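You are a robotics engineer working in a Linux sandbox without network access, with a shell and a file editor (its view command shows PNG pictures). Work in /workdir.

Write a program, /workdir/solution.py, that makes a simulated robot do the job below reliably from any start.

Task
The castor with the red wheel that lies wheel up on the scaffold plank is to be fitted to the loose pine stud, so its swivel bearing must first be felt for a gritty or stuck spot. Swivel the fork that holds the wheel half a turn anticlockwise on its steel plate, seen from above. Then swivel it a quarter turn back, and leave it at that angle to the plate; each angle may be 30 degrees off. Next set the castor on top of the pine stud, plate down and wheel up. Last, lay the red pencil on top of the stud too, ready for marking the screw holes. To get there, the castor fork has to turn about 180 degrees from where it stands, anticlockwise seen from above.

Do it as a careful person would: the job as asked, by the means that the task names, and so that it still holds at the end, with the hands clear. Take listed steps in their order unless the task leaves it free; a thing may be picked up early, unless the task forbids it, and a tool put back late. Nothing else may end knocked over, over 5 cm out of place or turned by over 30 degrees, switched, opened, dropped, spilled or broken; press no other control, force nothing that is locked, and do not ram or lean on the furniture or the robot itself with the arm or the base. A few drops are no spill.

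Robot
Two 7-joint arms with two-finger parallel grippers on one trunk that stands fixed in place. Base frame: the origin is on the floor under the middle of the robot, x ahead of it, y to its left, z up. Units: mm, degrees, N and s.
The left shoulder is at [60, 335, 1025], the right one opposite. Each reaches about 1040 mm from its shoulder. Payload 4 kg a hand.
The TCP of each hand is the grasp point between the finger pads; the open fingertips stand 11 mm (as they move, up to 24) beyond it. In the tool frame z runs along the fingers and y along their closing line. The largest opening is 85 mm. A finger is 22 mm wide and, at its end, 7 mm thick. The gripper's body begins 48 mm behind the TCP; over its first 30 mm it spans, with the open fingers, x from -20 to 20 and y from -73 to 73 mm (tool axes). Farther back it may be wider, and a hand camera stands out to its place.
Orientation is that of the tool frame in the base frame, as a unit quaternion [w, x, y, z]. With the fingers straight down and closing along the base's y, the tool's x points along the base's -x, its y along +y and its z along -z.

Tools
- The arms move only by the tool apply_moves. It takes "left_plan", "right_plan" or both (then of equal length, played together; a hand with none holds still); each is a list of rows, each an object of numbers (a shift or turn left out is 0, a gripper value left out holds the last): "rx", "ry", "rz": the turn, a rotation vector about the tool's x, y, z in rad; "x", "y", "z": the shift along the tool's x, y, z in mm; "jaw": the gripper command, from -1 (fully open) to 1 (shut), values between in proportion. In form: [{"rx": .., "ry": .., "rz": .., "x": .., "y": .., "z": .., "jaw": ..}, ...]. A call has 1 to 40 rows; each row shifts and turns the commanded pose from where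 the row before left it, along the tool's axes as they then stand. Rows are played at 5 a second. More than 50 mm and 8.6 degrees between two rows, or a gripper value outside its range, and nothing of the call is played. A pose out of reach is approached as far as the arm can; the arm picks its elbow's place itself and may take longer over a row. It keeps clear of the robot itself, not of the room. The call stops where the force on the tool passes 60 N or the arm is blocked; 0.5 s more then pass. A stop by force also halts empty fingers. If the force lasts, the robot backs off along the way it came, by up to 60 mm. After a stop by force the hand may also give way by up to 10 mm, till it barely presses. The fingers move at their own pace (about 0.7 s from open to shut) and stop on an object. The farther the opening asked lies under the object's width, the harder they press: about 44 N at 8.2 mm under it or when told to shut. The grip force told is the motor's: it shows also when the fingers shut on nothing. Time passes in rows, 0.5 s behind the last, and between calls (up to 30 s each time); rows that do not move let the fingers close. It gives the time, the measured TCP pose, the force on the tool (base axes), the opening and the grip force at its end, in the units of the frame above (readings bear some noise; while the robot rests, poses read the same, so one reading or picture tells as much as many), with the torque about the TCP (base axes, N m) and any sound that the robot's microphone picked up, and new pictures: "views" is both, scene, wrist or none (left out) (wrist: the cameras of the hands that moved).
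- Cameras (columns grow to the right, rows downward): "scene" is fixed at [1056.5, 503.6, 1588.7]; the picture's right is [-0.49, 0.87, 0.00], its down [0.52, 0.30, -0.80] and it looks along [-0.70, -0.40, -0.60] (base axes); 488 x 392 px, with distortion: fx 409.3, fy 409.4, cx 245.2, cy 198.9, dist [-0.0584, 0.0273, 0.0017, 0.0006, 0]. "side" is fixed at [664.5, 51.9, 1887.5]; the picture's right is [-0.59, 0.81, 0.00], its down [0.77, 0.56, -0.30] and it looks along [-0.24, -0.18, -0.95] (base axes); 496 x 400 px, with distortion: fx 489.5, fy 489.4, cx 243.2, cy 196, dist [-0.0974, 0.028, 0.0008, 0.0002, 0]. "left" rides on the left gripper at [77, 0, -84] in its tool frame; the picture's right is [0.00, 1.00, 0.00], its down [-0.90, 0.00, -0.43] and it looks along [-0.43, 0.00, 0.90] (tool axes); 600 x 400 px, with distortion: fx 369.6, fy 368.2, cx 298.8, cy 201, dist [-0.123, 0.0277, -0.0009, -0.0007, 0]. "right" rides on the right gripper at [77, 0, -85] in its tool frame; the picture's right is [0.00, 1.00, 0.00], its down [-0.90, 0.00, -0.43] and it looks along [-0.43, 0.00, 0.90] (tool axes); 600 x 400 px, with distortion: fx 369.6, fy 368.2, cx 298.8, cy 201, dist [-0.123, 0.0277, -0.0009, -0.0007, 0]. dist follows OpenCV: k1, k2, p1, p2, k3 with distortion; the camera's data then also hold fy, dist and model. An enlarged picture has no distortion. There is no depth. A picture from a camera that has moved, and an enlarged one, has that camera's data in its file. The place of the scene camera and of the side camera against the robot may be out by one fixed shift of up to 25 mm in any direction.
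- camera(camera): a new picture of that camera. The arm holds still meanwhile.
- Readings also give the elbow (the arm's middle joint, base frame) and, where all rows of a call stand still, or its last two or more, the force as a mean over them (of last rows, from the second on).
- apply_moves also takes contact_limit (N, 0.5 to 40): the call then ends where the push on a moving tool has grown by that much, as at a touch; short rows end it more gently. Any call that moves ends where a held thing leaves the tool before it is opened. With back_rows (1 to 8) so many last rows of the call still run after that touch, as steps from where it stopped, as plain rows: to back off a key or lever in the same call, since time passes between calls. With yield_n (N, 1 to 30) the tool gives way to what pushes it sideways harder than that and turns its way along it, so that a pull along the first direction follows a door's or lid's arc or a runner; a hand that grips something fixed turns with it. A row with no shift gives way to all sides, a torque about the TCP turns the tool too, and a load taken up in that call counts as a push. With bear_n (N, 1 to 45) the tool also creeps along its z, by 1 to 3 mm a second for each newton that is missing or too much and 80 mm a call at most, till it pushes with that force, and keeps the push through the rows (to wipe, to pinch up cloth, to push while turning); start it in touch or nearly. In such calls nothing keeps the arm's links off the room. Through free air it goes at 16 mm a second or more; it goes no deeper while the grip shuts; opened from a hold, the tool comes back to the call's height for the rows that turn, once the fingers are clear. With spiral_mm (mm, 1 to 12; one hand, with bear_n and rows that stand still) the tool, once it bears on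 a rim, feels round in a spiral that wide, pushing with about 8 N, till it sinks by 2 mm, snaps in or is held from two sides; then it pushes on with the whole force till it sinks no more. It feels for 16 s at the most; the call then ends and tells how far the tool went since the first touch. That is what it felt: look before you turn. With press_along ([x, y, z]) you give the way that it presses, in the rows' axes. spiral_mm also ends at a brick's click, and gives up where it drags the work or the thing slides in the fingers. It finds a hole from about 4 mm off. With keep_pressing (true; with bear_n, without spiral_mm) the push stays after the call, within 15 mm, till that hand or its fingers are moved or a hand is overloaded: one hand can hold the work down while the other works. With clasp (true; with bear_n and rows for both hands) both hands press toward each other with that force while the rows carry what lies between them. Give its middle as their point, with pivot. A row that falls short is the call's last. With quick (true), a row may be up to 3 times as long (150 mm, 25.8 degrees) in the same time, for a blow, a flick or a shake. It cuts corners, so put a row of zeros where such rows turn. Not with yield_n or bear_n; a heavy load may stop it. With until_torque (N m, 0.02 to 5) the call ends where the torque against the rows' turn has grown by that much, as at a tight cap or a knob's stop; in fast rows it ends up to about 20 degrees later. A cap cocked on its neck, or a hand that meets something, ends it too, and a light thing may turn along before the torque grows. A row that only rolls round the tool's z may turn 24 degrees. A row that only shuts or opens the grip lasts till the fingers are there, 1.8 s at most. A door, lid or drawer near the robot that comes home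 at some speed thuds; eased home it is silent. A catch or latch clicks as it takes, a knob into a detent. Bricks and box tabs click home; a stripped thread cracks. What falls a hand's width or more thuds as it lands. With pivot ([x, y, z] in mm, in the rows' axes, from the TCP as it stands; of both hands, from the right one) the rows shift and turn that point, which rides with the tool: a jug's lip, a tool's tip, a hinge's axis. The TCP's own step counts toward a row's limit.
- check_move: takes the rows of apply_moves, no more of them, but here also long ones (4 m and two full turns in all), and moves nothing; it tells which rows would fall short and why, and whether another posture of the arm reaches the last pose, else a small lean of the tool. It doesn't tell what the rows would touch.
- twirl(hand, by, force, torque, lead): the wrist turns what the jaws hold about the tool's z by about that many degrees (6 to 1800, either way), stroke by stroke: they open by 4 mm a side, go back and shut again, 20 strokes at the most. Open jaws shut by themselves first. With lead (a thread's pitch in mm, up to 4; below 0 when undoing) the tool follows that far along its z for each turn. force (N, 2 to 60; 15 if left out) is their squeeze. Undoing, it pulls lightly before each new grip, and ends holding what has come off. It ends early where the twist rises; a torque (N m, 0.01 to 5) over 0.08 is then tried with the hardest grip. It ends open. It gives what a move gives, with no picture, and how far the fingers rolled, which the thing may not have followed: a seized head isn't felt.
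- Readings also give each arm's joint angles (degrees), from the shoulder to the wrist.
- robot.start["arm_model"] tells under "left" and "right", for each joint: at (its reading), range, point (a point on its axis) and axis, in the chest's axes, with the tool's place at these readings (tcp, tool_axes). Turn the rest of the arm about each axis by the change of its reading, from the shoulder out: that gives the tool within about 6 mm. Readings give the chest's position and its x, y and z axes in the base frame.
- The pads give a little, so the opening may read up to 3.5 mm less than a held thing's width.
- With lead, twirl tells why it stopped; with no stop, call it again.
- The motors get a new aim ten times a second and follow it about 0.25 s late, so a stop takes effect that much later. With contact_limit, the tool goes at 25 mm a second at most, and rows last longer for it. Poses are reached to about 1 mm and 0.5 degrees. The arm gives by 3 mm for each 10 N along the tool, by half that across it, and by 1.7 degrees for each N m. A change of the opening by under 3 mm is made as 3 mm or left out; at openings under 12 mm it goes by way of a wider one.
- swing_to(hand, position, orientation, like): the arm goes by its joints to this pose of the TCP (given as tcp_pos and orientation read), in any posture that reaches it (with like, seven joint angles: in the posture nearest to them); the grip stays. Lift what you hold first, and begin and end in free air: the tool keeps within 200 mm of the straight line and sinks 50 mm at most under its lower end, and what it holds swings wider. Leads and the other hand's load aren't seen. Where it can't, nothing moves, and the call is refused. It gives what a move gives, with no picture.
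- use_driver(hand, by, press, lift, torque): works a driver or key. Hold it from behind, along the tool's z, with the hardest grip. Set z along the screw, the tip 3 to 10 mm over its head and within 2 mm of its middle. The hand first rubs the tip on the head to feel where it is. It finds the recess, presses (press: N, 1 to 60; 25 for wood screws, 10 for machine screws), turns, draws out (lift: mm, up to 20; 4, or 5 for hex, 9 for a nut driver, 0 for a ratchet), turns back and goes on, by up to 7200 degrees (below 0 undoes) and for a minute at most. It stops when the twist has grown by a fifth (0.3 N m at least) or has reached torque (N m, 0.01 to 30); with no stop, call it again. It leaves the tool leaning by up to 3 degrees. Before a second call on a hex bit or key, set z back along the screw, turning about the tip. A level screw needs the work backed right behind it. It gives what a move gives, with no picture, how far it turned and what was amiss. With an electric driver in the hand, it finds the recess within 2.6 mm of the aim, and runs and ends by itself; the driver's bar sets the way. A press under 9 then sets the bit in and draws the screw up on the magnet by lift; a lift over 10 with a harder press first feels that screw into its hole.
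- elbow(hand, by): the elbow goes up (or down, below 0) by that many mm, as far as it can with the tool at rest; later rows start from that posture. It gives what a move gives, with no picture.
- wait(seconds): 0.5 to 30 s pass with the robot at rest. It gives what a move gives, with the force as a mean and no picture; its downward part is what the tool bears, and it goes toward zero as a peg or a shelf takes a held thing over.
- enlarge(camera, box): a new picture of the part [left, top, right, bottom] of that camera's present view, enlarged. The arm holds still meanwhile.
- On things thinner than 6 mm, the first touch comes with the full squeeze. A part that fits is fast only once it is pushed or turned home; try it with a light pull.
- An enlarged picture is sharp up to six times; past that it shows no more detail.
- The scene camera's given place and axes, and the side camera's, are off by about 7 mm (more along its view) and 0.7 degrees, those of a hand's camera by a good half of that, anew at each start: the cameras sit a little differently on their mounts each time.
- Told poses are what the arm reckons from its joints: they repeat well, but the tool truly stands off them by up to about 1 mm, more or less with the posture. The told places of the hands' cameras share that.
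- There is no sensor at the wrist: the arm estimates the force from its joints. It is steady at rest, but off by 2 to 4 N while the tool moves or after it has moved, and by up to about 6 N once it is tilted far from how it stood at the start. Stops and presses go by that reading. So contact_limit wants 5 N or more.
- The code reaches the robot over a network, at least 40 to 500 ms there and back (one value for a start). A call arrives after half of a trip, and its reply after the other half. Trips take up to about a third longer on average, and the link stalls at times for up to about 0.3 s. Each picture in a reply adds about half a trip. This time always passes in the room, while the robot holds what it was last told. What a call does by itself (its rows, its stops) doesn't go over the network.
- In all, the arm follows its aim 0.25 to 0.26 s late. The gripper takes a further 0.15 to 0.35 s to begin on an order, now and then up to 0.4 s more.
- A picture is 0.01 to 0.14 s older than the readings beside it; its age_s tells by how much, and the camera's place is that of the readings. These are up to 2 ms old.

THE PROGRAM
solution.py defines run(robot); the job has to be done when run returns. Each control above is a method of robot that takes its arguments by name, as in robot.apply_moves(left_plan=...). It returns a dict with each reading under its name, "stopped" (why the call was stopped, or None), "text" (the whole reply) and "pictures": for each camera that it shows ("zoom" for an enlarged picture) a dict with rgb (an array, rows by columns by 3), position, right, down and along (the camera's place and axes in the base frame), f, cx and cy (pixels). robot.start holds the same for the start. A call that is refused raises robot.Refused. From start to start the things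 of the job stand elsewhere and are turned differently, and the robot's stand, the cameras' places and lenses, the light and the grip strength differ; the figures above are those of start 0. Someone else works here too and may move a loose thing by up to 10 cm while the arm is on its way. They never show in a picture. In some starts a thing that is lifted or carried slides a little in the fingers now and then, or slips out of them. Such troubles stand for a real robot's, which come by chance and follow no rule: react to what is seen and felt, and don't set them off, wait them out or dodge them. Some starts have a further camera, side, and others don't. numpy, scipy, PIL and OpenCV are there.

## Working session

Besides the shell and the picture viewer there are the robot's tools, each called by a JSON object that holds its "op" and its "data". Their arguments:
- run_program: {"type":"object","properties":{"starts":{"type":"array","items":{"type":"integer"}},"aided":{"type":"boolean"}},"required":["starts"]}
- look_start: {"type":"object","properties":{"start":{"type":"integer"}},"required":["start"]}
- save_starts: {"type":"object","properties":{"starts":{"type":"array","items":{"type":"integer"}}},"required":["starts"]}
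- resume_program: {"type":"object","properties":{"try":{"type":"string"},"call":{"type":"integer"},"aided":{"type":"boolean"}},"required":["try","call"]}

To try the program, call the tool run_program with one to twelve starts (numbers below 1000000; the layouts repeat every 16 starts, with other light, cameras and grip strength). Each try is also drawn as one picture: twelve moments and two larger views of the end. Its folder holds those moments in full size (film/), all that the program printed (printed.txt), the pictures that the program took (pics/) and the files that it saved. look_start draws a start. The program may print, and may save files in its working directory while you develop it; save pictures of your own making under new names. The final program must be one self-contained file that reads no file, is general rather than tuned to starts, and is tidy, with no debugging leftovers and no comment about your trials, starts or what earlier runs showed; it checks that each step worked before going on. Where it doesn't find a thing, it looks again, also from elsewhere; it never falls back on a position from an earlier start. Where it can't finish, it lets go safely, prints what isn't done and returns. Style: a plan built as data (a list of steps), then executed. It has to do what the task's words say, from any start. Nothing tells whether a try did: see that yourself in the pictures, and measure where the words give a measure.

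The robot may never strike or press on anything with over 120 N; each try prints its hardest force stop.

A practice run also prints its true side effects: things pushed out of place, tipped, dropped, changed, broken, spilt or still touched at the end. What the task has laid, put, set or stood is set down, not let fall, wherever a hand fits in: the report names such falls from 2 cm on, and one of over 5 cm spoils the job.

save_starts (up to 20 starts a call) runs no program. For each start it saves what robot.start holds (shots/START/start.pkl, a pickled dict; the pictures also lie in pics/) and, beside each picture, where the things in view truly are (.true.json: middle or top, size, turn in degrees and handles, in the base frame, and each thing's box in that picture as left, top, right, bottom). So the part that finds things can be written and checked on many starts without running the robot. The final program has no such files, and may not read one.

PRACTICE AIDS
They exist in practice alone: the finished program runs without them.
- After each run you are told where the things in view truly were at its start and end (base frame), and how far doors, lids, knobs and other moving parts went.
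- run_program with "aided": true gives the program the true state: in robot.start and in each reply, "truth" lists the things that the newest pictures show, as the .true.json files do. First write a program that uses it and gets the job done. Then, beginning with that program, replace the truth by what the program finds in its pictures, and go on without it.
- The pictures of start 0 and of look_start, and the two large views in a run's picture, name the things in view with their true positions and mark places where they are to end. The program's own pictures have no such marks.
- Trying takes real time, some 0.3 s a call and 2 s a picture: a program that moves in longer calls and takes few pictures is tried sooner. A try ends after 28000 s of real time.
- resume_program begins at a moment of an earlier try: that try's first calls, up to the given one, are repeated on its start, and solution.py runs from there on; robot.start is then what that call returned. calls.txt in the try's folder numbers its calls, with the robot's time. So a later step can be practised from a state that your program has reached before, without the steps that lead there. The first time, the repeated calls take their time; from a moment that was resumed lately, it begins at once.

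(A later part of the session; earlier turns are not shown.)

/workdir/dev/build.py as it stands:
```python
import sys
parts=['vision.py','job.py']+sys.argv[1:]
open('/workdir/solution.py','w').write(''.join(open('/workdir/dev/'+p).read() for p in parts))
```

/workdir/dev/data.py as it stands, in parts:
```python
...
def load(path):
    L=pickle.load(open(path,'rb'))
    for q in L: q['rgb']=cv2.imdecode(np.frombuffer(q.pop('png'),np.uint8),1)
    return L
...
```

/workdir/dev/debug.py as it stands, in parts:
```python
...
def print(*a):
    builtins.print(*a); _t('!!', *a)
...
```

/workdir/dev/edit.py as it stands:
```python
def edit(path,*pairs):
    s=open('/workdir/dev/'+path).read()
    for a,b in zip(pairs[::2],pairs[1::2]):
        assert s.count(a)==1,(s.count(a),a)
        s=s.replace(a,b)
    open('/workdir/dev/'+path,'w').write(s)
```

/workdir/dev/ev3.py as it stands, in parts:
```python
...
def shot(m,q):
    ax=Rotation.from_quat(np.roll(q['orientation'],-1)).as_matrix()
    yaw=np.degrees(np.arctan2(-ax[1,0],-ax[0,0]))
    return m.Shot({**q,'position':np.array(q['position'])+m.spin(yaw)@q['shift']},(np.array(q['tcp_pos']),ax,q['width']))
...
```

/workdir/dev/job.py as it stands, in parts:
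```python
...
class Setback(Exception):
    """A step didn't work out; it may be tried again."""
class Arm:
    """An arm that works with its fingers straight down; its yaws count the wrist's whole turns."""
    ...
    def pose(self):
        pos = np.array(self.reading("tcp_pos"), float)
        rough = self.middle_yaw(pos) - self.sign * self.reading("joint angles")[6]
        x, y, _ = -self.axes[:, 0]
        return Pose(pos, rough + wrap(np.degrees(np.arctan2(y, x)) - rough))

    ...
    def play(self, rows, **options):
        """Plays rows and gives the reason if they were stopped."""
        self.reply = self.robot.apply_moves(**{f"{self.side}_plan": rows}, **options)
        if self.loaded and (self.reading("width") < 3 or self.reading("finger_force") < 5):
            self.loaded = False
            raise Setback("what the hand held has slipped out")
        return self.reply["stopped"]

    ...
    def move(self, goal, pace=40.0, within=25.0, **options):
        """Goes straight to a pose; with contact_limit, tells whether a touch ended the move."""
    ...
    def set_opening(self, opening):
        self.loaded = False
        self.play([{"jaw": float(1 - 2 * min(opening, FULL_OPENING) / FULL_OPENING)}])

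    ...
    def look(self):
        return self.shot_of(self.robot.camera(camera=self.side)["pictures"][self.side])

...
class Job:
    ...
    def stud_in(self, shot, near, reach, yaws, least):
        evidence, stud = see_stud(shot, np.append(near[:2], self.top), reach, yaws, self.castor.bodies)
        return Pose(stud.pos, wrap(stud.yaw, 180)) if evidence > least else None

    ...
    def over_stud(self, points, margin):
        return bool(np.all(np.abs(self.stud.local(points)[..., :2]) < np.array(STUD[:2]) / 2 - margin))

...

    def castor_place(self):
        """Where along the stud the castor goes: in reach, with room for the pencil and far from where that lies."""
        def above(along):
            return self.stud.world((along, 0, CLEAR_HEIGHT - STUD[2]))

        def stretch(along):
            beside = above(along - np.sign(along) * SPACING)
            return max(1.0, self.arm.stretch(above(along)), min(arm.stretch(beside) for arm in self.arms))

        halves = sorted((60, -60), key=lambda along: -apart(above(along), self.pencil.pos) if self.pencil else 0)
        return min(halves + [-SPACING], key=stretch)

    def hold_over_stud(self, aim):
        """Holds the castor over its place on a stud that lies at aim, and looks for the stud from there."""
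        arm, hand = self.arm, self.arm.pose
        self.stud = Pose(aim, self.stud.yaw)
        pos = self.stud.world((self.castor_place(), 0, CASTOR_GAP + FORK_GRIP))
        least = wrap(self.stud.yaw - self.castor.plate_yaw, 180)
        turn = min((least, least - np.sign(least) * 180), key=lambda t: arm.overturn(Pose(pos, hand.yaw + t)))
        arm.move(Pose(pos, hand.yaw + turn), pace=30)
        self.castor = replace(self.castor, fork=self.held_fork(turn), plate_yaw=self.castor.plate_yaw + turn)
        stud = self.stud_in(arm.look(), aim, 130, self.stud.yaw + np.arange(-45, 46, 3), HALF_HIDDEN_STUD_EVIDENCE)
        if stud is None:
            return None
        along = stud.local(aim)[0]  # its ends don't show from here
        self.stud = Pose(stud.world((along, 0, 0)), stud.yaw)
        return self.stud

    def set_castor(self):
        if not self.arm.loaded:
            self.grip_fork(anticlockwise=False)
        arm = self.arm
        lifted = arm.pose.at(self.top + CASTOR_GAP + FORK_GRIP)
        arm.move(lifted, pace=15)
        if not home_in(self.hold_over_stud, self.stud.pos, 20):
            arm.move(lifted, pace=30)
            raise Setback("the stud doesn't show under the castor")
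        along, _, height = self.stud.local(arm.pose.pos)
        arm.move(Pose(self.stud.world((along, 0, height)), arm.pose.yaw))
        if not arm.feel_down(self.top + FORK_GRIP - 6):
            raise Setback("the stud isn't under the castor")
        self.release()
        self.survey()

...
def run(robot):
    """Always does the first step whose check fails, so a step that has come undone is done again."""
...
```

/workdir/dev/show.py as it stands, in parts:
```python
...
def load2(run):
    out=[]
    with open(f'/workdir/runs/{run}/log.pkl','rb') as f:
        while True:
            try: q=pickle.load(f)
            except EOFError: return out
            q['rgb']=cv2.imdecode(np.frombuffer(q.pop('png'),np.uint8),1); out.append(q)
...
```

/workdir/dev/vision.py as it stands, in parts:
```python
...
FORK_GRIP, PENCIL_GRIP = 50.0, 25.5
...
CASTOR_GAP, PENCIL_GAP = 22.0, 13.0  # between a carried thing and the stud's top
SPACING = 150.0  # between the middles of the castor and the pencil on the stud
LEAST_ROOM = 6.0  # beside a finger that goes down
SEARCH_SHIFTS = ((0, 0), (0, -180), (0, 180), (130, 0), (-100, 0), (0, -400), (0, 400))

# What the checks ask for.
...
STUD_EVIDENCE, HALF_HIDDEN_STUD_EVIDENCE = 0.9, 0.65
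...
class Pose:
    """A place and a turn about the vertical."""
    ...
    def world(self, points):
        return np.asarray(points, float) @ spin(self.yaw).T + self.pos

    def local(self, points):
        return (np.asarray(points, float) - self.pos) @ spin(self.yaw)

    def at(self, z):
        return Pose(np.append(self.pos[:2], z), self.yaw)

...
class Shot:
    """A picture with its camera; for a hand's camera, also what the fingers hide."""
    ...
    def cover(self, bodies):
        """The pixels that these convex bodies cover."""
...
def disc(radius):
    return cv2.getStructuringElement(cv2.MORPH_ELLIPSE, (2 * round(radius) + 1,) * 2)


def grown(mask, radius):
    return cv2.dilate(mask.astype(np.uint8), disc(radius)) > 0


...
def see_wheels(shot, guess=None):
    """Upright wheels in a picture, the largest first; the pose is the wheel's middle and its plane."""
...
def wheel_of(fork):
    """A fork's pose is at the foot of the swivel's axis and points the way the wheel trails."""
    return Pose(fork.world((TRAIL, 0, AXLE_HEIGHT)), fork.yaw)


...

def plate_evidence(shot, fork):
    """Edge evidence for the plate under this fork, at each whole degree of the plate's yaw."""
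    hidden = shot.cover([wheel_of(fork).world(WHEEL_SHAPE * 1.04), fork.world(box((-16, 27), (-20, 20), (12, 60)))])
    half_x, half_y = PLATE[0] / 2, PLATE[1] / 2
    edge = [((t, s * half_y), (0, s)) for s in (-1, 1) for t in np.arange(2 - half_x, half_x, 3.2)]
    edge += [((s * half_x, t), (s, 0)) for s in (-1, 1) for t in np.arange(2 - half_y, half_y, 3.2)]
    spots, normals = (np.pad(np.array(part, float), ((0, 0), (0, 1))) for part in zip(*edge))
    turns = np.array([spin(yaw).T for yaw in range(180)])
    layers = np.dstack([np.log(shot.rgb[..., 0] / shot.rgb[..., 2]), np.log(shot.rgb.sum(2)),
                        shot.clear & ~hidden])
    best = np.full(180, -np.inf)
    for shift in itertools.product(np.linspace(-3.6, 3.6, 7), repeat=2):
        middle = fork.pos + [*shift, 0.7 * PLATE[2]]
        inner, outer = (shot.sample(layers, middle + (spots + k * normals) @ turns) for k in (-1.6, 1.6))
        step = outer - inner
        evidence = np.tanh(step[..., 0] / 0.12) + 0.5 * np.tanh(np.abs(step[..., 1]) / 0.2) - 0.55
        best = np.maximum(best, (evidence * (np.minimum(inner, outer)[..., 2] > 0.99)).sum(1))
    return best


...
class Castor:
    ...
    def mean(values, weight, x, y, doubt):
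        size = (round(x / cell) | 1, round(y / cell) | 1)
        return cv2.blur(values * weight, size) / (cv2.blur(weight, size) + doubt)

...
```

```bash
cd /workdir/dev; cat hold.py; echo ------; cat ev3.py; echo ------; cat debug.py; echo -----; cat show.py; cat tr.sh; ls ../runs | tail -30
```

```text
from ev3 import *
def iou(s,fork):
    model = s.cover([N.wheel_of(fork).world(N.WHEEL_SHAPE)]) & s.clear
    red = (s.redness > 0.3) & N.grown(model, 40) & s.clear
    return (model & red).sum() / (model | red).sum()
def one2(run):
    out=[]
    for i,q in enumerate(load2(run)[:30]):
        t=q['tag']
        if 'hold_over_stud' in t or t.endswith('swivel') or 'bring' in t:
            s=shot(N,q); ax=Rotation.from_quat(np.roll(q['orientation'],-1)).as_matrix(); yaw=np.degrees(np.arctan2(-ax[1,0],-ax[0,0]))
            p=np.array(q['tcp_pos'])
            v=max((iou(s,N.Pose(p-50*N.UP,yaw+f)),f) for f in (0,180))
            T=q['truth'].get('castor wheel'); d=np.round(N.Pose(p,yaw).local(T['centre'])).tolist() if T else None
            sim=[round(iou(s,N.Pose(p-(50-k)*N.UP,yaw+v[1])),2) for k in (5,10,15)]
            out.append((t.split('/')[-1][:6],round(v[0],2),v[1],run.replace('_start',':'),i,d,sim))
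    return out
if __name__=='__main__':
    runs=[os.path.basename(os.path.dirname(p)) for pat in sys.argv[1:] for p in sorted(glob.glob(f'/workdir/runs/{pat}/log.pkl'))]
    with Pool(2) as P: res=sum(P.map(one2,runs),[])
    for k in sorted({r[0] for r in res}):
        v=sorted([r[1:] for r in res if r[0]==k],key=lambda r:r[0]); print(k,len(v),'median',v[len(v)//2])
        for r in v[:9 if k!='swivel' else 3]: print('  ',*r)
------
import sys,glob,os,importlib.util,numpy as np,time
from multiprocessing import Pool
from show import load2
from scipy.spatial.transform import Rotation
def mod(p,n):
    s=importlib.util.spec_from_file_location(n,p); m=importlib.util.module_from_spec(s); sys.modules[n]=m; s.loader.exec_module(m); return m
O=mod('/tmp/vision_old.py','vo'); N=mod('/workdir/dev/vision.py','vn')
def shot(m,q):
    ax=Rotation.from_quat(np.roll(q['orientation'],-1)).as_matrix()
    yaw=np.degrees(np.arctan2(-ax[1,0],-ax[0,0]))
    return m.Shot({**q,'position':np.array(q['position'])+m.spin(yaw)@q['shift']},(np.array(q['tcp_pos']),ax,q['width']))
def one(run):
    out=[]; last={}
    for i,q in enumerate(load2(run)[:34]):
        r=[]
        for m in (O,N):
            s=shot(m,q); t=time.time()
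            if 'look_for_castor' in q['tag'] or 'sight_wheel' in q['tag']:
                ws=m.see_wheels(s)
                if 'sight' in q['tag']: p=ws[0].pose if ws else None
                else:
                    cs=[c for c in (m.see_castor([w]) for w in ws) if c.evidence>8]
                    p=max(cs,key=lambda c:c.evidence).fork if cs else None
                kind='C'
            elif 'pencil' in q['tag'] or 'look_for_stud' in q['tag']:
                g=last.get(m) if 'watch' in q['tag'] else None
                ps=m.see_pencils(s,860.,*((12,g) if m is O else (g,))); kind='P'
                p=m.Pose(s.onto(ps[0].pose.pos,863.5),ps[0].pose.yaw) if ps else None
                if p and ('watch' not in q['tag'] or q['tcp_pos'][2]>1000): last[m]=p
            else: kind=None; p=None
            r.append((None if p is None else (np.round(p.pos,1).tolist(),round(float(p.yaw),1)),time.time()-t))
        if kind: out.append((run,i,kind,r))
    return out
if __name__=='__main__':
    runs=[os.path.basename(os.path.dirname(p)) for pat in sys.argv[1:] for p in sorted(glob.glob(f'/workdir/runs/{pat}/log.pkl'))]
    with Pool(os.cpu_count()) as P: res=sum(P.map(one,runs),[])
    for run,i,k,((a,ta),(b,tb)) in res:
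        if (a is None)!=(b is None) or (a and (np.linalg.norm(np.subtract(a[0],b[0]))>3.5 or abs(N.wrap(a[1]-b[1],180))>2)): print(run,i,k,a,b)
    print(len(res),'time',np.mean([r[3][0][1] for r in res]),np.mean([r[3][1][1] for r in res]))
------


import pickle, sys
_LOG = []
def _t(*a):
    with open('trace.txt', 'a') as f:
        f.write(' '.join(str(x) for x in a) + '\n')
def _r(v):
    return None if v is None else [round(float(x), 1) for x in v]
def _caller():
    f, names = sys._getframe(2), []
    while f and f.f_code.co_name not in ('attempt', 'run'):
        if not f.f_code.co_name.startswith(('_', '<')): names.append(f.f_code.co_name)
        f = f.f_back
    return '/'.join(names[::-1])
_play = Arm.play
def _play2(self, rows, **o):
    try:
        return _play(self, rows, **o)
    finally:
        r = self.reply
        _t(r['time'], self.side[0], _caller(), len(rows), 'P', _r(self.pose.pos), round(self.pose.yaw, 1), 'F', _r(self.reading('force')),
           'w', self.reading('width'), self.reading('finger_force'), 'q', [round(x) for x in self.reading('joint angles')], (r['stopped'] or '')[-60:], r.get('sound', r.get('sounds', '')))
Arm.play = _play2
def _look(self):
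    rep = self.robot.camera(camera=self.side)
    p = rep['pictures'][self.side]
    q = {k: v for k, v in p.items() if k != 'rgb'}
    q.update(png=cv2.imencode('.png', p['rgb'])[1].tobytes(), cam=self.side, tag=_caller(), time=self.reply['time'], shift=self.camera_shift.copy(),
             truth={x['name']: x for x in rep.get('truth') or []}, **{k: self.reply[self.side + '_' + k] for k in ('tcp_pos', 'orientation', 'width')})
    with open('log.pkl', 'ab') as f:
        pickle.dump(q, f)
    _LOG.append(1)
    _t('   pic', len(_LOG) - 1, q['tag'], {k[:10]: (_r(v.get('pivot', v['centre'])), v.get('now', v.get('yaw'))) for k, v in q['truth'].items() if k in ('castor fork', 'pine stud', 'carpenter pencil')} or '')
    return self.shot_of(p)
Arm.look = _look
def _wrap(cls, name, show):
    old = getattr(cls, name)
    def _new(self, *a, **k):
        out = old(self, *a, **k)
        _t('     ', name, show(self, out))
        return out
    setattr(cls, name, _new)
_p = lambda p: None if p is None else (_r(p.pos), round(float(p.yaw), 1))
_wrap(Job, 'note_castor', lambda j, o: (_p(j.castor.fork), j.castor.plate_yaw, 'ev', round(j.castor.evidence), 'turned', round(float(j.turned), 1)))
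_wrap(Job, 'pencil_in', lambda j, o: _p(o))
_wrap(Job, 'first_glimpse', lambda j, o: _r(o))
_wrap(Job, 'feel_level', lambda j, o: j.level)
_wrap(Job, 'choose_pencil_grip', lambda j, o: (round(float(o[0])), _p(o[1]), o[2]))
_wrap(Job, 'way_round_castor', lambda j, o: len(o))
_wrap(Arm, 'align_camera', lambda a, o: _r(a.camera_shift))
_see_stud = see_stud
def see_stud(*a):
    e, p = _see_stud(*a); _t('      see_stud', round(e, 2), _p(p)); return e, p
import builtins
def print(*a):
    builtins.print(*a); _t('!!', *a)
_ws = wheel_shows
def wheel_shows(shot, fork):
    model = shot.cover([wheel_of(fork).world(WHEEL_SHAPE)]) & shot.clear
    red = (shot.redness > 0.3) & grown(model, 40) & shot.clear
    _t('      wheel_shows', round((model & red).sum() / (model | red).sum(), 2)); return _ws(shot, fork)
_wrap(Arm, 'swing', lambda a, o: (a.side, a.reply['time'], _p(a.pose), a.reading('joint angles'), a.reply['stopped']))
-----
import sys,pickle,cv2,numpy as np
sys.path.insert(0,'/workdir/dev')
from data import mont
def load2(run):
    out=[]
    with open(f'/workdir/runs/{run}/log.pkl','rb') as f:
        while True:
            try: q=pickle.load(f)
            except EOFError: return out
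            q['rgb']=cv2.imdecode(np.frombuffer(q.pop('png'),np.uint8),1); out.append(q)
if __name__=='__main__':
    ims=[]
    for a in sys.argv[1:]:
        run,idx=a.split(':'); L=load2(run)
        for i in idx.split(','):
            im=L[int(i)]['rgb'].copy(); cv2.putText(im,run[-8:]+' '+i,(8,22),0,.7,(0,255,0),2); ims.append(im)
    mont(ims,3 if len(ims)>4 else 2,scale=.66 if len(ims)>4 else .8)
#!/bin/bash
# tr.sh folder from-pattern lines
sed "s/survey\/search\///; s/look_for_//; s/overview\/travel\/move/ov/; s/ose now lies on.*/TOUCH/; s/ q \[[^]]*\]//; s/'castor for'/C/; s/'pine stud'/S/; s/'carpenter '/P/; s/, /,/g; s/\.0\([],)]\)/\1/g" $1/trace.txt | grep -v "/open " | awk -v p="$2" -v n=${3:-30} '!f && $0~p {f=1} f && n-->0' | cut -c1-${4:-170}
015_start203
015_start204
015_start205
015_start206
015_start207
015_start208
015_start209
015_start210
015_start211
017_start202
017_start218
017_start301
017_start304
018_start302
018_start303
018_start305
018_start306
018_start307
019_start4000
019_start4001
019_start4002
019_start4003
019_start4004
019_start4005
019_start4006
019_start4007
019_start4008
019_start4009
019_start4010
019_start4011
```

```bash
cd /workdir/dev; cat > hold2.py <<'E'
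from ev3 import *
import cv2
def red(s,fork):
    model = s.cover([N.wheel_of(fork).world(N.WHEEL_SHAPE)])
    return (s.redness > 0.3) & N.grown(model, 40) & s.clear, model & s.clear
def one2(run):
    out=[]; ref=None
    for i,q in enumerate(load2(run)[:30]):
        t=q['tag']
        if 'hold_over_stud' in t or t.endswith('swivel') or 'bring' in t:
            s=shot(N,q); ax=Rotation.from_quat(np.roll(q['orientation'],-1)).as_matrix(); yaw=np.degrees(np.arctan2(-ax[1,0],-ax[0,0]))
            p=np.array(q['tcp_pos'])
            c=[(red(s,N.Pose(p-50*N.UP,yaw+f)),f) for f in (0,180)]
            (r,m),f=max(c,key=lambda x:(x[0][0]&x[0][1]).sum()/(x[0][0]|x[0][1]).sum())
            T=q['truth'].get('castor wheel'); d=np.round(N.Pose(p,yaw).local(T['centre'])).tolist() if T else None
            fork=N.Pose(p-50*N.UP,yaw+f)
            ws=N.see_wheels(s,guess=N.wheel_of(fork))
            w=np.round(N.Pose(p,yaw).local(ws[0].pose.pos)-N.Pose(p,yaw).local(N.wheel_of(fork).pos),1).tolist() if ws else None
            if ref is not None:
                out.append((t.split('/')[-1][:6],round((r&ref).sum()/(r|ref).sum(),2),f,run.replace('_start',':'),i,d,w,int(r.sum())))
            if t.endswith('swivel'): ref=r
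    return out
if __name__=='__main__':
    runs=[os.path.basename(os.path.dirname(p)) for pat in sys.argv[1:] for p in sorted(glob.glob(f'/workdir/runs/{pat}/log.pkl'))]
    with Pool(2) as P: res=sum(P.map(one2,runs),[])
    for k in sorted({r[0] for r in res}):
        v=sorted([r[1:] for r in res if r[0]==k],key=lambda r:r[0]); print(k,len(v),'median',v[len(v)//2])
        for r in v[:14 if k!='swivel' else 6]: print('  ',*r)
E
python3 hold2.py '011_*' '012_*' '013_*' '014_*' '015_*' '017_*' '018_*'; ls ../runs/019_start4004/pics | tr '\n' ' '
```

```text
hold_o 49 median (np.float64(0.98), 0, '011:105', 12, None, [3.7, -0.5, -1.0], 12181)
   0.42 0 018:305 24 [17.0, -1.0, 2.0] [-1.7, -0.5, 4.1] 12718
   0.83 0 014:134 19 [18.0, 0.0, 2.0] [0.9, -1.7, 1.5] 12627
   0.85 180 011:104 12 None [-1.7, -0.7, -3.4] 23457
   0.88 180 018:305 15 [-20.0, 1.0, -3.0] [-2.5, -0.8, -5.8] 22048
   0.91 0 015:205 18 None [1.6, 1.1, -6.7] 14768
   0.92 0 015:211 18 None [5.0, 1.5, -11.2] 14247
   0.93 180 015:210 12 None [1.0, 1.1, -2.7] 28846
   0.94 0 012:121 12 [19.0, 1.0, -3.0] [0.8, 0.3, -4.4] 13271
   0.95 180 014:129 20 [-18.0, 1.0, 1.0] [-1.5, 0.4, 0.8] 20039
   0.95 0 014:137 18 [18.0, -0.0, 1.0] [2.3, 0.8, -4.3] 12275
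   0.95 0 018:302 19 [18.0, -0.0, 4.0] [-0.4, -1.2, 2.5] 13010
   0.96 0 011:100 12 None [5.9, 1.4, -4.0] 12673
   0.96 180 013:130 12 [-17.0, -1.0, 3.0] [2.5, -0.9, 1.9] 22882
   0.96 0 014:133 19 [19.0, 0.0, 2.0] [5.0, 1.0, -7.4] 12556
swivel 205 median (np.float64(0.94), 0, '015:211', 10, None, [5.3, 1.4, -4.0], 13628)
   0.85 180 017:218 9 [-18.0, 0.0, 2.0] [2.0, -0.4, 1.4] 23228
   0.86 180 017:202 9 [-17.0, 0.0, 1.0] [1.5, 0.0, 0.2] 22324
   0.87 180 011:106 9 None [-1.5, 1.7, 1.1] 23411
   0.87 180 018:305 12 [-18.0, 0.0, 2.0] [-1.7, 0.7, 0.6] 21265
   0.88 180 014:136 9 [-17.0, -0.0, 4.0] [1.1, 0.3, 1.1] 25208
   0.89 0 011:110 8 None [1.1, -1.3, -1.8] 13410
000_left.json 000_left.png 000_right.json 000_right.png 000_scene.json 000_scene.png 000_side.json 000_side.png 004_left.json 004_left.png 006_left.json 006_left.png 008_left.json 008_left.png 020_right.json 020_right.png 023_right.json 023_right.png 025_right.json 025_right.png 030_right.json 030_right.png 034_right.json 034_right.png 037_right.json 037_right.png 039_right.json 039_right.png 042_right.json 042_right.png 044_right.json 044_right.png 050_right.json 050_right.png 052_right.json 052_right.png 061_right.json 061_right.png 063_right.json 063_right.png 065_right.json 065_right.png 069_right.json 069_right.png 071_right.json 071_right.png 074_right.json 074_right.png 076_right.json 076_right.png 079_right.json 079_right.png 084_right.json 084_right.png 087_right.json 087_right.png 092_right.json 092_right.png 101_right.json 101_right.png 103_right.json 103_right.png 105_right.json 105_right.png 108_right.json 108_right.png 113_right.json 113_right.png 115_right.json 115_right.png 126_right.json 126_right.png 128_right.json 128_right.png 
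```

```bash
cd /workdir; sed -n 35,62p runs/019_start4004/calls.txt | cut -c1-220; python3 - <<'E'
import cv2,numpy as np
ims=[cv2.imread(f'/workdir/runs/019_start4004/pics/{n}_right.png') for n in ('030','044','050','052')]
cv2.imwrite('/tmp/m.png',cv2.resize(np.vstack([np.hstack(ims[:2]),np.hstack(ims[2:])]),None,fx=.8,fy=.8))
E
```

```text
35 59.5 s camera
36 61.4 s apply_moves
37 62.4 s apply_moves
38 64.3 s apply_moves
39 65.3 s apply_moves
40 65.4 s camera
41 66.7 s apply_moves
42 66.8 s camera
43 68.0 s apply_moves
44 69.1 s apply_moves
45 70.3 s apply_moves
46 71.5 s apply_moves
47 72.8 s apply_moves
48 75.6 s apply_moves
49 75.7 s camera
50 77.6 s apply_moves
51 77.6 s camera
52 79.7 s apply_moves
53 79.8 s camera
54 81.2 s apply_moves
55 82.7 s apply_moves
56 82.8 s camera
57 84.9 s apply_moves
58 85.0 s camera
59 91.5 s apply_moves
60 91.6 s camera
61 94.8 s apply_moves
62 94.9 s camera
```

View /tmp/m.png

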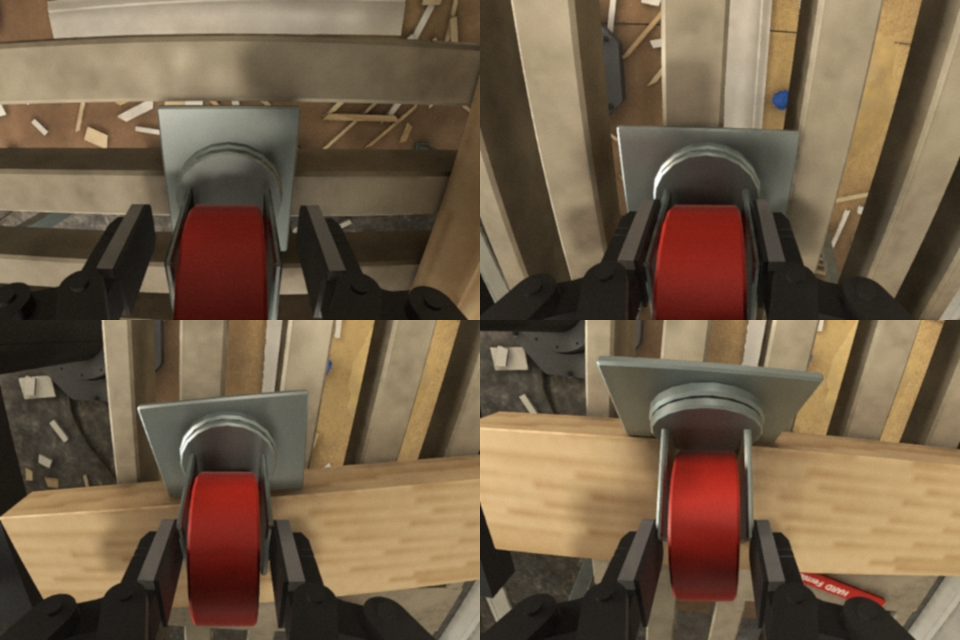

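```bash
cd /workdir/dev; cat > hold3.py <<'E'
from ev3 import *
import cv2, json
def one2(run):
    out=[]; ref=None
    for i,q in enumerate(load2(run)[:30]):
        t=q['tag']
        if 'sight_wheel' in t: ref=None
        if 'hold_over_stud' in t or t.endswith('swivel') or 'bring' in t:
            s=shot(N,q); ax=Rotation.from_quat(np.roll(q['orientation'],-1)).as_matrix(); yaw=np.degrees(np.arctan2(-ax[1,0],-ax[0,0]))
            p=np.array(q['tcp_pos']); red=s.redness>0.3
            c=[(s.cover([N.wheel_of(N.Pose(p-50*N.UP,yaw+f)).world(N.WHEEL_SHAPE)])&s.clear,f) for f in (0,180)]
            m,f=max(c,key=lambda x:(x[0]&red).sum()/(x[0]|red).sum())
            T=q['truth'].get('castor wheel'); d=np.round(N.Pose(p,yaw).local(T['centre'])).tolist() if T else None
            if ref is not None and not t.endswith('swivel'):
                sim=[round(s.cover([N.wheel_of(N.Pose(p-(50+k)*N.UP,yaw+f)).world(N.WHEEL_SHAPE)])[m].mean(),2) for k in (5,10,15,20)]
                out.append((round(red[ref].mean(),3),f,run.replace('_start',':'),i,d,[float(x) for x in sim]))
            if t.endswith('swivel'): ref=red&m
    return out
if __name__=='__main__':
    runs=[os.path.basename(os.path.dirname(p)) for pat in sys.argv[1:] for p in sorted(glob.glob(f'/workdir/runs/{pat}/log.pkl'))]
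    with Pool(2) as P: res=sum(P.map(one2,runs),[])
    v=sorted(res,key=lambda r:r[0]); print(len(v),'median',v[len(v)//2])
    for r in v[:12]: print('  ',*r)
    def rd(n):
        im=cv2.imread(f'/workdir/runs/019_start4004/pics/{n}_right.png')[...,::-1]
        j=json.load(open(f'/workdir/runs/019_start4004/pics/{n}_right.json'))
        return N.Shot({'rgb':im,'position':[0,0,0],'right':[1,0,0],'down':[0,1,0],'along':[0,0,1],'f':370,'cx':300,'cy':200}).redness>0.3
    a=rd('044')
    print([(n,round(rd(n)[a].mean(),3)) for n in ('042','050','052')])
E
python3 hold3.py '011_*' '012_*' '013_*' '014_*' '015_*' '017_*' '018_*'
```

```text
41 median (np.float64(0.999), 0, '013:131', 12, [19.0, 0.0, 3.0], [1.0, 1.0, 0.99, 0.98])
   0.898 180 011:104 12 None [0.94, 0.87, 0.8, 0.74]
   0.924 180 018:305 15 [-20.0, 1.0, -3.0] [0.92, 0.85, 0.79, 0.73]
   0.967 180 015:210 12 None [0.98, 0.92, 0.84, 0.77]
   0.978 180 014:129 20 [-18.0, 1.0, 1.0] [0.92, 0.86, 0.79, 0.74]
   0.992 180 018:307 15 [-15.0, -0.0, 3.0] [0.93, 0.86, 0.8, 0.74]
   0.993 180 015:200 12 None [0.92, 0.85, 0.79, 0.73]
   0.995 180 013:130 12 [-17.0, -1.0, 3.0] [0.92, 0.85, 0.79, 0.73]
   0.996 0 011:100 12 None [1.0, 1.0, 1.0, 0.99]
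   0.997 0 012:126 12 [20.0, 0.0, 2.0] [1.0, 1.0, 0.99, 0.98]
   0.998 0 011:103 12 None [1.0, 1.0, 0.99, 0.98]
   0.998 180 012:120 12 [-18.0, -1.0, 2.0] [0.96, 0.88, 0.81, 0.75]
   0.998 0 012:124 12 [19.0, 0.0, 3.0] [1.0, 1.0, 1.0, 0.99]
[('042', np.float64(0.998)), ('050', np.float64(0.683)), ('052', np.float64(0.496))]
```

```bash
cd /workdir/dev; cat > hold3.py <<'E'
from ev3 import *
import cv2, json
def held(s): return cv2.morphologyEx((s.redness>0.3).astype(np.uint8),cv2.MORPH_OPEN,N.disc(25))>0
def iou(a,b): return round(float((a&b).sum()/max(1,(a|b).sum())),2)
def one2(run):
    out=[]; ref=None
    for i,q in enumerate(load2(run)[:30]):
        t=q['tag']
        if 'sight_wheel' in t: ref=None
        if 'hold_over_stud' in t or t.endswith('swivel') or 'bring' in t:
            s=shot(N,q); ax=Rotation.from_quat(np.roll(q['orientation'],-1)).as_matrix(); yaw=np.degrees(np.arctan2(-ax[1,0],-ax[0,0]))
            p=np.array(q['tcp_pos']); red=held(s)
            c=[(s.cover([N.wheel_of(N.Pose(p-50*N.UP,yaw+f)).world(N.WHEEL_SHAPE)])&s.clear,f) for f in (0,180)]
            m,f=max(c,key=lambda x:(x[0]&red).sum()/(x[0]|red).sum())
            T=q['truth'].get('castor wheel'); d=np.round(N.Pose(p,yaw).local(T['centre'])).tolist() if T else None
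            if ref is not None and not t.endswith('swivel'):
                sim=[iou(s.cover([N.wheel_of(N.Pose(p-(50+k)*N.UP,yaw+f)).world(N.WHEEL_SHAPE)])&s.clear,m) for k in (5,10,15,20)]
                out.append((iou(red,ref),f,run.replace('_start',':'),i,d,sim))
            if t.endswith('swivel'): ref=red
    return out
if __name__=='__main__':
    runs=[os.path.basename(os.path.dirname(p)) for pat in sys.argv[1:] for p in sorted(glob.glob(f'/workdir/runs/{pat}/log.pkl'))]
    with Pool(2) as P: res=sum(P.map(one2,runs),[])
    v=sorted(res,key=lambda r:r[0]); print(len(v),'median',v[len(v)//2])
    for r in v[:12]: print('  ',*r)
    def rd(n):
        im=cv2.imread(f'/workdir/runs/019_start4004/pics/{n}_right.png')[...,::-1]
        return held(N.Shot({'rgb':im,'position':[0,0,0],'right':[1,0,0],'down':[0,1,0],'along':[0,0,1],'f':370,'cx':300,'cy':200}))
    a=rd('044')
    print([(n,iou(rd(n),a)) for n in ('042','050','052')])
E
python3 hold3.py '011_*' '012_*' '013_*' '014_*' '015_*' '017_*' '018_*'
```

```text
41 median (0.99, 180, '012:122', 12, [-19.0, -0.0, 3.0], [0.94, 0.86, 0.77, 0.71])
   0.82 180 011:104 12 None [0.92, 0.84, 0.76, 0.7]
   0.84 180 018:305 15 [-20.0, 1.0, -3.0] [0.91, 0.82, 0.75, 0.69]
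   0.9 180 015:210 12 None [0.96, 0.89, 0.8, 0.73]
   0.93 0 012:121 12 [19.0, 1.0, -3.0] [0.95, 0.91, 0.87, 0.83]
   0.94 0 015:201 12 None [0.96, 0.92, 0.88, 0.84]
   0.94 0 018:303 15 [21.0, 1.0, -1.0] [0.96, 0.92, 0.88, 0.84]
   0.95 0 011:107 12 None [0.96, 0.92, 0.88, 0.84]
   0.97 180 014:129 20 [-18.0, 1.0, 1.0] [0.9, 0.82, 0.75, 0.69]
   0.98 180 013:130 12 [-17.0, -1.0, 3.0] [0.91, 0.83, 0.76, 0.69]
   0.98 180 018:306 15 [-19.0, 0.0, 3.0] [0.93, 0.84, 0.77, 0.7]
   0.99 0 011:100 12 None [0.95, 0.91, 0.87, 0.83]
   0.99 0 011:102 12 None [0.95, 0.91, 0.87, 0.83]
[('042', 0.97), ('050', 0.49), ('052', 0.32)]
```

```bash
cd /workdir/dev; cp job.py job_v19.py; cp vision.py vision_v19.py; python3 - <<'E'
from edit import edit
edit('vision.py',
'''def plate_evidence(shot, fork):''',
'''def wheel_stays(before, after):
    """Whether a held wheel fills the same part of two pictures from the hand."""
    one, other = (cv2.morphologyEx((shot.redness > 0.3).astype(np.uint8), cv2.MORPH_OPEN, disc(25)) > 0
                  for shot in (before, after))
    return (one & other).sum() > 0.88 * (one | other).sum()


def plate_evidence(shot, fork):''',
'''LEAST_ROOM = 6.0  # beside a finger that goes down
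''',
'''LEAST_ROOM = 6.0  # beside a finger that goes down
CASTOR_ROOM = 58.0  # round the swivel's axis, for the plate to turn in
''')
edit('job.py',
'''    def castor_place(self):
        """Where along the stud the castor goes: in reach, with room for the pencil and far from where that lies."""
''','''    def over_castor_place(self):
        """The castor's place on the stud is in reach, with room for the pencil and far from where that lies."""
''',
'''        return min(halves + [-SPACING], key=stretch)

    def hold_over_stud(self, aim):
        """Holds the castor over its place on a stud that lies at aim, and looks for the stud from there."""
        arm, hand = self.arm, self.arm.pose
        self.stud = Pose(aim, self.stud.yaw)
        pos = self.stud.world((self.castor_place(), 0, CASTOR_GAP + FORK_GRIP))
        least''','''        return self.stud.world((min(halves + [-SPACING], key=stretch), 0, CASTOR_GAP + FORK_GRIP))

    def carry_castor(self, pos):
        """Takes the hand to a place, turning the castor's plate along the stud, and gives the view from there."""
        arm, hand = self.arm, self.arm.pose
        least''',
'''        stud = self.stud_in(arm.look(), aim, 130, self.stud.yaw + np.arange(-45, 46, 3), HALF_HIDDEN_STUD_EVIDENCE)
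''','''        return arm.look()

    def hold_over_stud(self, aim):
        """Holds the castor over its place on a stud that lies at aim, and looks for the stud from there."""
        self.stud = Pose(aim, self.stud.yaw)
        shot = self.carry_castor(self.over_castor_place())
        stud = self.stud_in(shot, aim, 130, self.stud.yaw + np.arange(-45, 46, 3), HALF_HIDDEN_STUD_EVIDENCE)
''',
'''        arm = self.arm
        lifted = arm.pose.at(self.top + CASTOR_GAP + FORK_GRIP)
        arm.move(lifted, pace=15)
        if not''','''        arm = self.arm
        gripped = arm.look()
        lifted = arm.pose.at(self.top + CASTOR_GAP + FORK_GRIP)
        arm.move(lifted, pace=15)
        way = np.linspace(lifted.pos, self.over_castor_place(), 40)
        before_edge = [lifted.pos, *(pos for pos in way if not self.over_stud(pos, -CASTOR_ROOM))][-1]
        if not wheel_stays(gripped, self.carry_castor(before_edge)):
            arm.move(lifted, pace=30)
            raise Setback("the castor has slid in the fingers and might catch on the stud")
        if not''')
E
cat >> debug.py <<'E'
_wst = wheel_stays
def wheel_stays(a, b):
    one, other = (cv2.morphologyEx((s.redness > 0.3).astype(np.uint8), cv2.MORPH_OPEN, disc(25)) > 0 for s in (a, b))
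    builtins.print('wheel_stays', round((one & other).sum() / max(1, (one | other).sum()), 2)); return _wst(a, b)
E
grep -n castor_place job.py; python3 build.py debug.py; cd ..; python3 -c "import solution"
```

```text
396:    def over_castor_place(self):
420:        shot = self.carry_castor(self.over_castor_place())
435:        way = np.linspace(lifted.pos, self.over_castor_place(), 40)
```

{"op": "run_program", "data": {"starts": [4004,4002,104,121], "aided": true}}

```text
start 4004: the program ran to its end; ended at 115 s after 72 calls; force stops 0; side effects: none; picture: runs/020_start4004/film.png
truly, at the start (base frame, mm): castor fork middle [514.0, 80.0, 886.0], turned to -0.0 degrees (shut 0.0, open 360.0); swivel castor middle [520.0, 80.0, 864.0], turned 180.0 degrees; pine stud middle [530.0, -80.0, 879.0], turned -178.0 degrees; carpenter pencil middle [570.0, -213.0, 864.0], turned 153.0 degrees; castor wheel middle [502.0, 80.0, 912.0], turned to -0.0 degrees (shut 0.0, open 360.0)
truly, at the end (base frame, mm): castor fork middle [473.0, -85.0, 925.0], turned to 91.3 degrees (shut 0.0, open 360.0); swivel castor middle [473.0, -78.0, 903.0], turned -178.0 degrees; pine stud middle [530.0, -80.0, 879.0], turned -178.0 degrees; carpenter pencil middle [612.0, -81.0, 901.0], turned -179.0 degrees; castor wheel middle [474.0, -96.0, 951.0], turned to -0.1 degrees (shut 0.0, open 360.0); casing piece middle [550.0, 680.0, 868.0], turned -177.0 degrees
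truly, parts that move: castor fork turns from 0 (shut) to 360 (open) degrees: -0 at the start, -0.7 to 179.5 on the way, 91.3 at the end; castor wheel turns from 0 (shut) to 360 (open) degrees: -0 at the start, -0.1 to 0.1 on the way, -0.1 at the end
wheel_stays 0.99
Done.

start 4002: the program ran to its end; ended at 198 s after 88 calls; force stops 0; side effects: none; picture: runs/020_start4002/film.png
truly, at the start (base frame, mm): castor fork middle [514.0, 130.0, 886.0], turned to -0.0 degrees (shut 0.0, open 360.0); swivel castor middle [520.0, 130.0, 864.0], turned -180.0 degrees; pine stud middle [530.0, -30.0, 879.0], turned -178.0 degrees; carpenter pencil middle [605.0, -168.0, 864.0], turned -177.0 degrees; castor wheel middle [502.0, 130.0, 912.0], turned to -0.0 degrees (shut 0.0, open 360.0)
truly, at the end (base frame, mm): castor fork middle [475.0, -39.0, 925.0], turned to 90.9 degrees (shut 0.0, open 360.0); swivel castor middle [475.0, -33.0, 903.0], turned -179.0 degrees; pine stud middle [530.0, -30.0, 879.0], turned -178.0 degrees; carpenter pencil middle [626.0, -25.0, 901.0], turned -178.0 degrees; castor wheel middle [476.0, -51.0, 951.0], turned to 0.3 degrees (shut 0.0, open 360.0); casing piece middle [550.0, 730.0, 868.0], turned -177.0 degrees
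truly, parts that move: castor fork turns from 0 (shut) to 360 (open) degrees: -0 at the start, -0 to 179.9 on the way, 90.9 at the end; castor wheel turns from 0 (shut) to 360 (open) degrees: -0 at the start, -0 to 0.3 on the way, 0.3 at the end
wheel_stays 0.99
Trying to lay the pencil on the stud: the pencil isn't where it was
Done.

start 104: the program ran to its end; ended at 117 s after 72 calls; force stops 0; side effects: none; picture: runs/020_start104/film.png
truly, at the start (base frame, mm): castor fork middle [514.0, 130.0, 886.0], turned to -0.0 degrees (shut 0.0, open 360.0); swivel castor middle [520.0, 130.0, 864.0], turned 180.0 degrees; pine stud middle [530.0, -30.0, 879.0], turned -178.0 degrees; carpenter pencil middle [503.0, -180.0, 864.0], turned -171.0 degrees; castor wheel middle [502.0, 130.0, 912.0], turned to -0.0 degrees (shut 0.0, open 360.0); impact driver middle [517.0, -576.0, 891.0], turned -80.0 degrees
truly, at the end (base frame, mm): castor fork middle [595.0, -36.0, 925.0], turned to 90.7 degrees (shut 0.0, open 360.0); swivel castor middle [595.0, -29.0, 903.0], turned -179.0 degrees; pine stud middle [530.0, -30.0, 879.0], turned -178.0 degrees; carpenter pencil middle [439.0, -34.0, 901.0], turned -178.0 degrees; castor wheel middle [595.0, -47.0, 951.0], turned to 0.2 degrees (shut 0.0, open 360.0); casing piece middle [550.0, 730.0, 868.0], turned -177.0 degrees
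truly, parts that move: castor fork turns from 0 (shut) to 360 (open) degrees: -0 at the start, -0 to 178.3 on the way, 90.7 at the end; castor wheel turns from 0 (shut) to 360 (open) degrees: -0 at the start, -0 to 0.2 on the way, 0.2 at the end; impact driver trigger slides from 0 (shut) to 8 (open) mm: -0 at the start, -0 to -0 on the way, -0 at the end
wheel_stays 0.99
Done.

start 121: the program ran to its end; ended at 116 s after 73 calls; force stops 0; side effects: none; picture: runs/020_start121/film.png
truly, at the start (base frame, mm): castor fork middle [514.0, 80.0, 886.0], turned to -0.0 degrees (shut 0.0, open 360.0); swivel castor middle [520.0, 80.0, 864.0], turned 180.0 degrees; pine stud middle [530.0, -80.0, 879.0], turned -178.0 degrees; carpenter pencil middle [497.0, -220.0, 864.0], turned 180.0 degrees; castor wheel middle [502.0, 80.0, 912.0], turned to -0.0 degrees (shut 0.0, open 360.0); impact driver middle [517.0, -626.0, 891.0], turned -80.0 degrees; battery pack middle [626.0, -596.0, 896.0], turned -80.0 degrees
truly, at the end (base frame, mm): castor fork middle [598.0, -81.0, 925.0], turned to 91.9 degrees (shut 0.0, open 360.0); swivel castor middle [597.0, -75.0, 903.0], turned -179.0 degrees; pine stud middle [530.0, -80.0, 879.0], turned -178.0 degrees; carpenter pencil middle [439.0, -80.0, 901.0], turned -178.0 degrees; castor wheel middle [598.0, -93.0, 951.0], turned to 0.0 degrees (shut 0.0, open 360.0); casing piece middle [550.0, 680.0, 868.0], turned -177.0 degrees
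truly, parts that move: castor fork turns from 0 (shut) to 360 (open) degrees: -0 at the start, -1 to 180.8 on the way, 91.9 at the end; castor wheel turns from 0 (shut) to 360 (open) degrees: -0 at the start, -0 to 0.1 on the way, 0 at the end; impact driver chuck turns from 0 (shut) to 360 (open) degrees: 0.8 at the start, 0.8 to 0.8 on the way, 0.8 at the end; impact driver trigger slides from 0 (shut) to 8 (open) mm: -0 at the start, -0 to -0 on the way, -0 at the end
wheel_stays 0.99
Trying to lay the pencil on the stud: what the hand held has slipped out
Done.
```

```bash
cd /workdir/dev; cat > slide.py <<'E'

_mv = Arm.move
_ST = {'n': 0}
def _mv2(self, goal, pace=40.0, **k):
    if pace == 15 and self.loaded and _ST['n'] == 0:
        _ST['n'] = 1
        d = 15 + 7 * (int(self.robot.start['left_tcp_pos'][0]) % 2)
        builtins.print('harness: regrip higher by', d)
        self.set_opening(60); _mv(self, self.pose.at(self.pose.pos[2] + d), pace=10); self.play([{'jaw': 1.0}]); self.loaded = True
    return _mv(self, goal, pace, **k)
Arm.move = _mv2
E
python3 build.py debug.py slide.py; cd ..; python3 -c "import solution"
```

```text
(no output)
```

{"op": "run_program", "data": {"starts": [4004,4005,4006,4009], "aided": true}}

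```text
start 4004: the program ran to its end; ended at 167 s after 102 calls; force stops 0; side effects: none; picture: runs/021_start4004/film.png
truly, at the start (base frame, mm): castor fork middle [514.0, 80.0, 886.0], turned to -0.0 degrees (shut 0.0, open 360.0); swivel castor middle [520.0, 80.0, 864.0], turned 180.0 degrees; pine stud middle [530.0, -80.0, 879.0], turned -178.0 degrees; carpenter pencil middle [570.0, -213.0, 864.0], turned 153.0 degrees; castor wheel middle [502.0, 80.0, 912.0], turned to -0.0 degrees (shut 0.0, open 360.0)
truly, at the end (base frame, mm): castor fork middle [469.0, -84.0, 925.0], turned to 91.4 degrees (shut 0.0, open 360.0); swivel castor middle [468.0, -78.0, 903.0], turned 180.0 degrees; pine stud middle [530.0, -80.0, 879.0], turned -178.0 degrees; carpenter pencil middle [606.0, -80.0, 901.0], turned -178.0 degrees; castor wheel middle [469.0, -96.0, 951.0], turned to -3.5 degrees (shut 0.0, open 360.0); casing piece middle [550.0, 680.0, 868.0], turned -177.0 degrees
truly, parts that move: castor fork turns from 0 (shut) to 360 (open) degrees: -0 at the start, -0.3 to 180 on the way, 91.4 at the end; castor wheel turns from 0 (shut) to 360 (open) degrees: -0 at the start, -3.5 to 1.5 on the way, -3.5 at the end
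harness: regrip higher by 15
wheel_stays 0.78
Trying to set the castor on the stud: the castor has slid in the fingers and might catch on the stud
wheel_stays 0.99
Done.

start 4005: the program ran to its end; ended at 174 s after 103 calls; force stops 0; side effects: none; picture: runs/021_start4005/film.png
truly, at the start (base frame, mm): castor fork middle [514.0, 80.0, 886.0], turned to -0.0 degrees (shut 0.0, open 360.0); swivel castor middle [520.0, 80.0, 864.0], turned 180.0 degrees; pine stud middle [530.0, -80.0, 879.0], turned -178.0 degrees; carpenter pencil middle [558.0, -229.0, 864.0], turned -175.0 degrees; castor wheel middle [502.0, 80.0, 912.0], turned to -0.0 degrees (shut 0.0, open 360.0); battery pack middle [626.0, -596.0, 896.0], turned -80.0 degrees
truly, at the end (base frame, mm): castor fork middle [468.0, -87.0, 925.0], turned to 90.1 degrees (shut 0.0, open 360.0); swivel castor middle [468.0, -81.0, 903.0], turned -179.0 degrees; pine stud middle [530.0, -80.0, 879.0], turned -178.0 degrees; carpenter pencil middle [608.0, -76.0, 901.0], turned -178.0 degrees; castor wheel middle [468.0, -99.0, 951.0], turned to -0.1 degrees (shut 0.0, open 360.0); casing piece middle [550.0, 680.0, 868.0], turned -177.0 degrees
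truly, parts that move: castor fork turns from 0 (shut) to 360 (open) degrees: -0 at the start, -0.4 to 179.6 on the way, 90.1 at the end; castor wheel turns from 0 (shut) to 360 (open) degrees: -0 at the start, -0.1 to 0.2 on the way, -0.1 at the end
harness: regrip higher by 22
wheel_stays 0.72
Trying to set the castor on the stud: the castor has slid in the fingers and might catch on the stud
wheel_stays 1.0
Done.

start 4006: the program ran to its end; ended at 173 s after 103 calls; force stops 0; side effects: none; picture: runs/021_start4006/film.png
truly, at the start (base frame, mm): castor fork middle [514.0, 80.0, 886.0], turned to -0.0 degrees (shut 0.0, open 360.0); swivel castor middle [520.0, 80.0, 864.0], turned -180.0 degrees; pine stud middle [530.0, -80.0, 879.0], turned -178.0 degrees; carpenter pencil middle [523.0, -234.0, 864.0], turned 50.0 degrees; castor wheel middle [502.0, 80.0, 912.0], turned to -0.0 degrees (shut 0.0, open 360.0)
truly, at the end (base frame, mm): castor fork middle [589.0, -81.0, 925.0], turned to 90.7 degrees (shut 0.0, open 360.0); swivel castor middle [589.0, -75.0, 903.0], turned -178.0 degrees; pine stud middle [530.0, -80.0, 879.0], turned -178.0 degrees; carpenter pencil middle [453.0, -82.0, 901.0], turned 2.0 degrees; castor wheel middle [589.0, -93.0, 951.0], turned to -0.2 degrees (shut 0.0, open 360.0); casing piece middle [550.0, 680.0, 868.0], turned -177.0 degrees
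truly, parts that move: castor fork turns from 0 (shut) to 360 (open) degrees: -0 at the start, -0 to 180.5 on the way, 90.7 at the end; castor wheel turns from 0 (shut) to 360 (open) degrees: -0 at the start, -0.2 to 0.1 on the way, -0.2 at the end; impact driver direction switch slides from 0 (shut) to 7 (open) mm: -0 at the start, -0 to -0 on the way, -0 at the end; impact driver trigger slides from 0 (shut) to 8 (open) mm: -0 at the start, -0 to -0 on the way, -0 at the end
harness: regrip higher by 22
wheel_stays 0.72
Trying to set the castor on the stud: the castor has slid in the fingers and might catch on the stud
wheel_stays 0.99
Done.

start 4009: the program ran to its end; ended at 171 s after 101 calls; force stops 0; side effects: none; picture: runs/021_start4009/film.png
truly, at the start (base frame, mm): castor fork middle [514.0, 80.0, 886.0], turned to -0.0 degrees (shut 0.0, open 360.0); swivel castor middle [520.0, 80.0, 864.0], turned 180.0 degrees; pine stud middle [530.0, -80.0, 879.0], turned -178.0 degrees; carpenter pencil middle [497.0, -220.0, 864.0], turned 180.0 degrees; castor wheel middle [502.0, 80.0, 912.0], turned to -0.0 degrees (shut 0.0, open 360.0)
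truly, at the end (base frame, mm): castor fork middle [591.0, -82.0, 925.0], turned to 91.9 degrees (shut 0.0, open 360.0); swivel castor middle [591.0, -76.0, 903.0], turned -178.0 degrees; pine stud middle [530.0, -80.0, 879.0], turned -178.0 degrees; carpenter pencil middle [433.0, -86.0, 901.0], turned -178.0 degrees; castor wheel middle [592.0, -94.0, 951.0], turned to -0.0 degrees (shut 0.0, open 360.0); casing piece middle [550.0, 680.0, 868.0], turned -177.0 degrees
truly, parts that move: castor fork turns from 0 (shut) to 360 (open) degrees: -0 at the start, -0 to 180.8 on the way, 91.9 at the end; castor wheel turns from 0 (shut) to 360 (open) degrees: -0 at the start, -0.1 to 0.3 on the way, -0 at the end; impact driver direction switch slides from 0 (shut) to 7 (open) mm: -0 at the start, -0 to -0 on the way, -0 at the end; impact driver trigger slides from 0 (shut) to 8 (open) mm: -0 at the start, -0 to -0 on the way, -0 at the end
harness: regrip higher by 15
wheel_stays 0.8
Trying to set the castor on the stud: the castor has slid in the fingers and might catch on the stud
wheel_stays 1.0
Done.
```

```bash
cd /workdir/dev; python3 build.py; cd ..; python3 -c "import solution"; md5sum solution.py; wc -l solution.py; grep -n "pickle\|open(\|truth\|_t(" solution.py; python3 -m pyflakes solution.py 2>&1 | head; awk 'length>120' solution.py | wc -l
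```

```text
a8941ebb9d08ed9cd6f1ffa6e9a44ce2  solution.py
1071 solution.py
python3.13: No module named pyflakes
0
```

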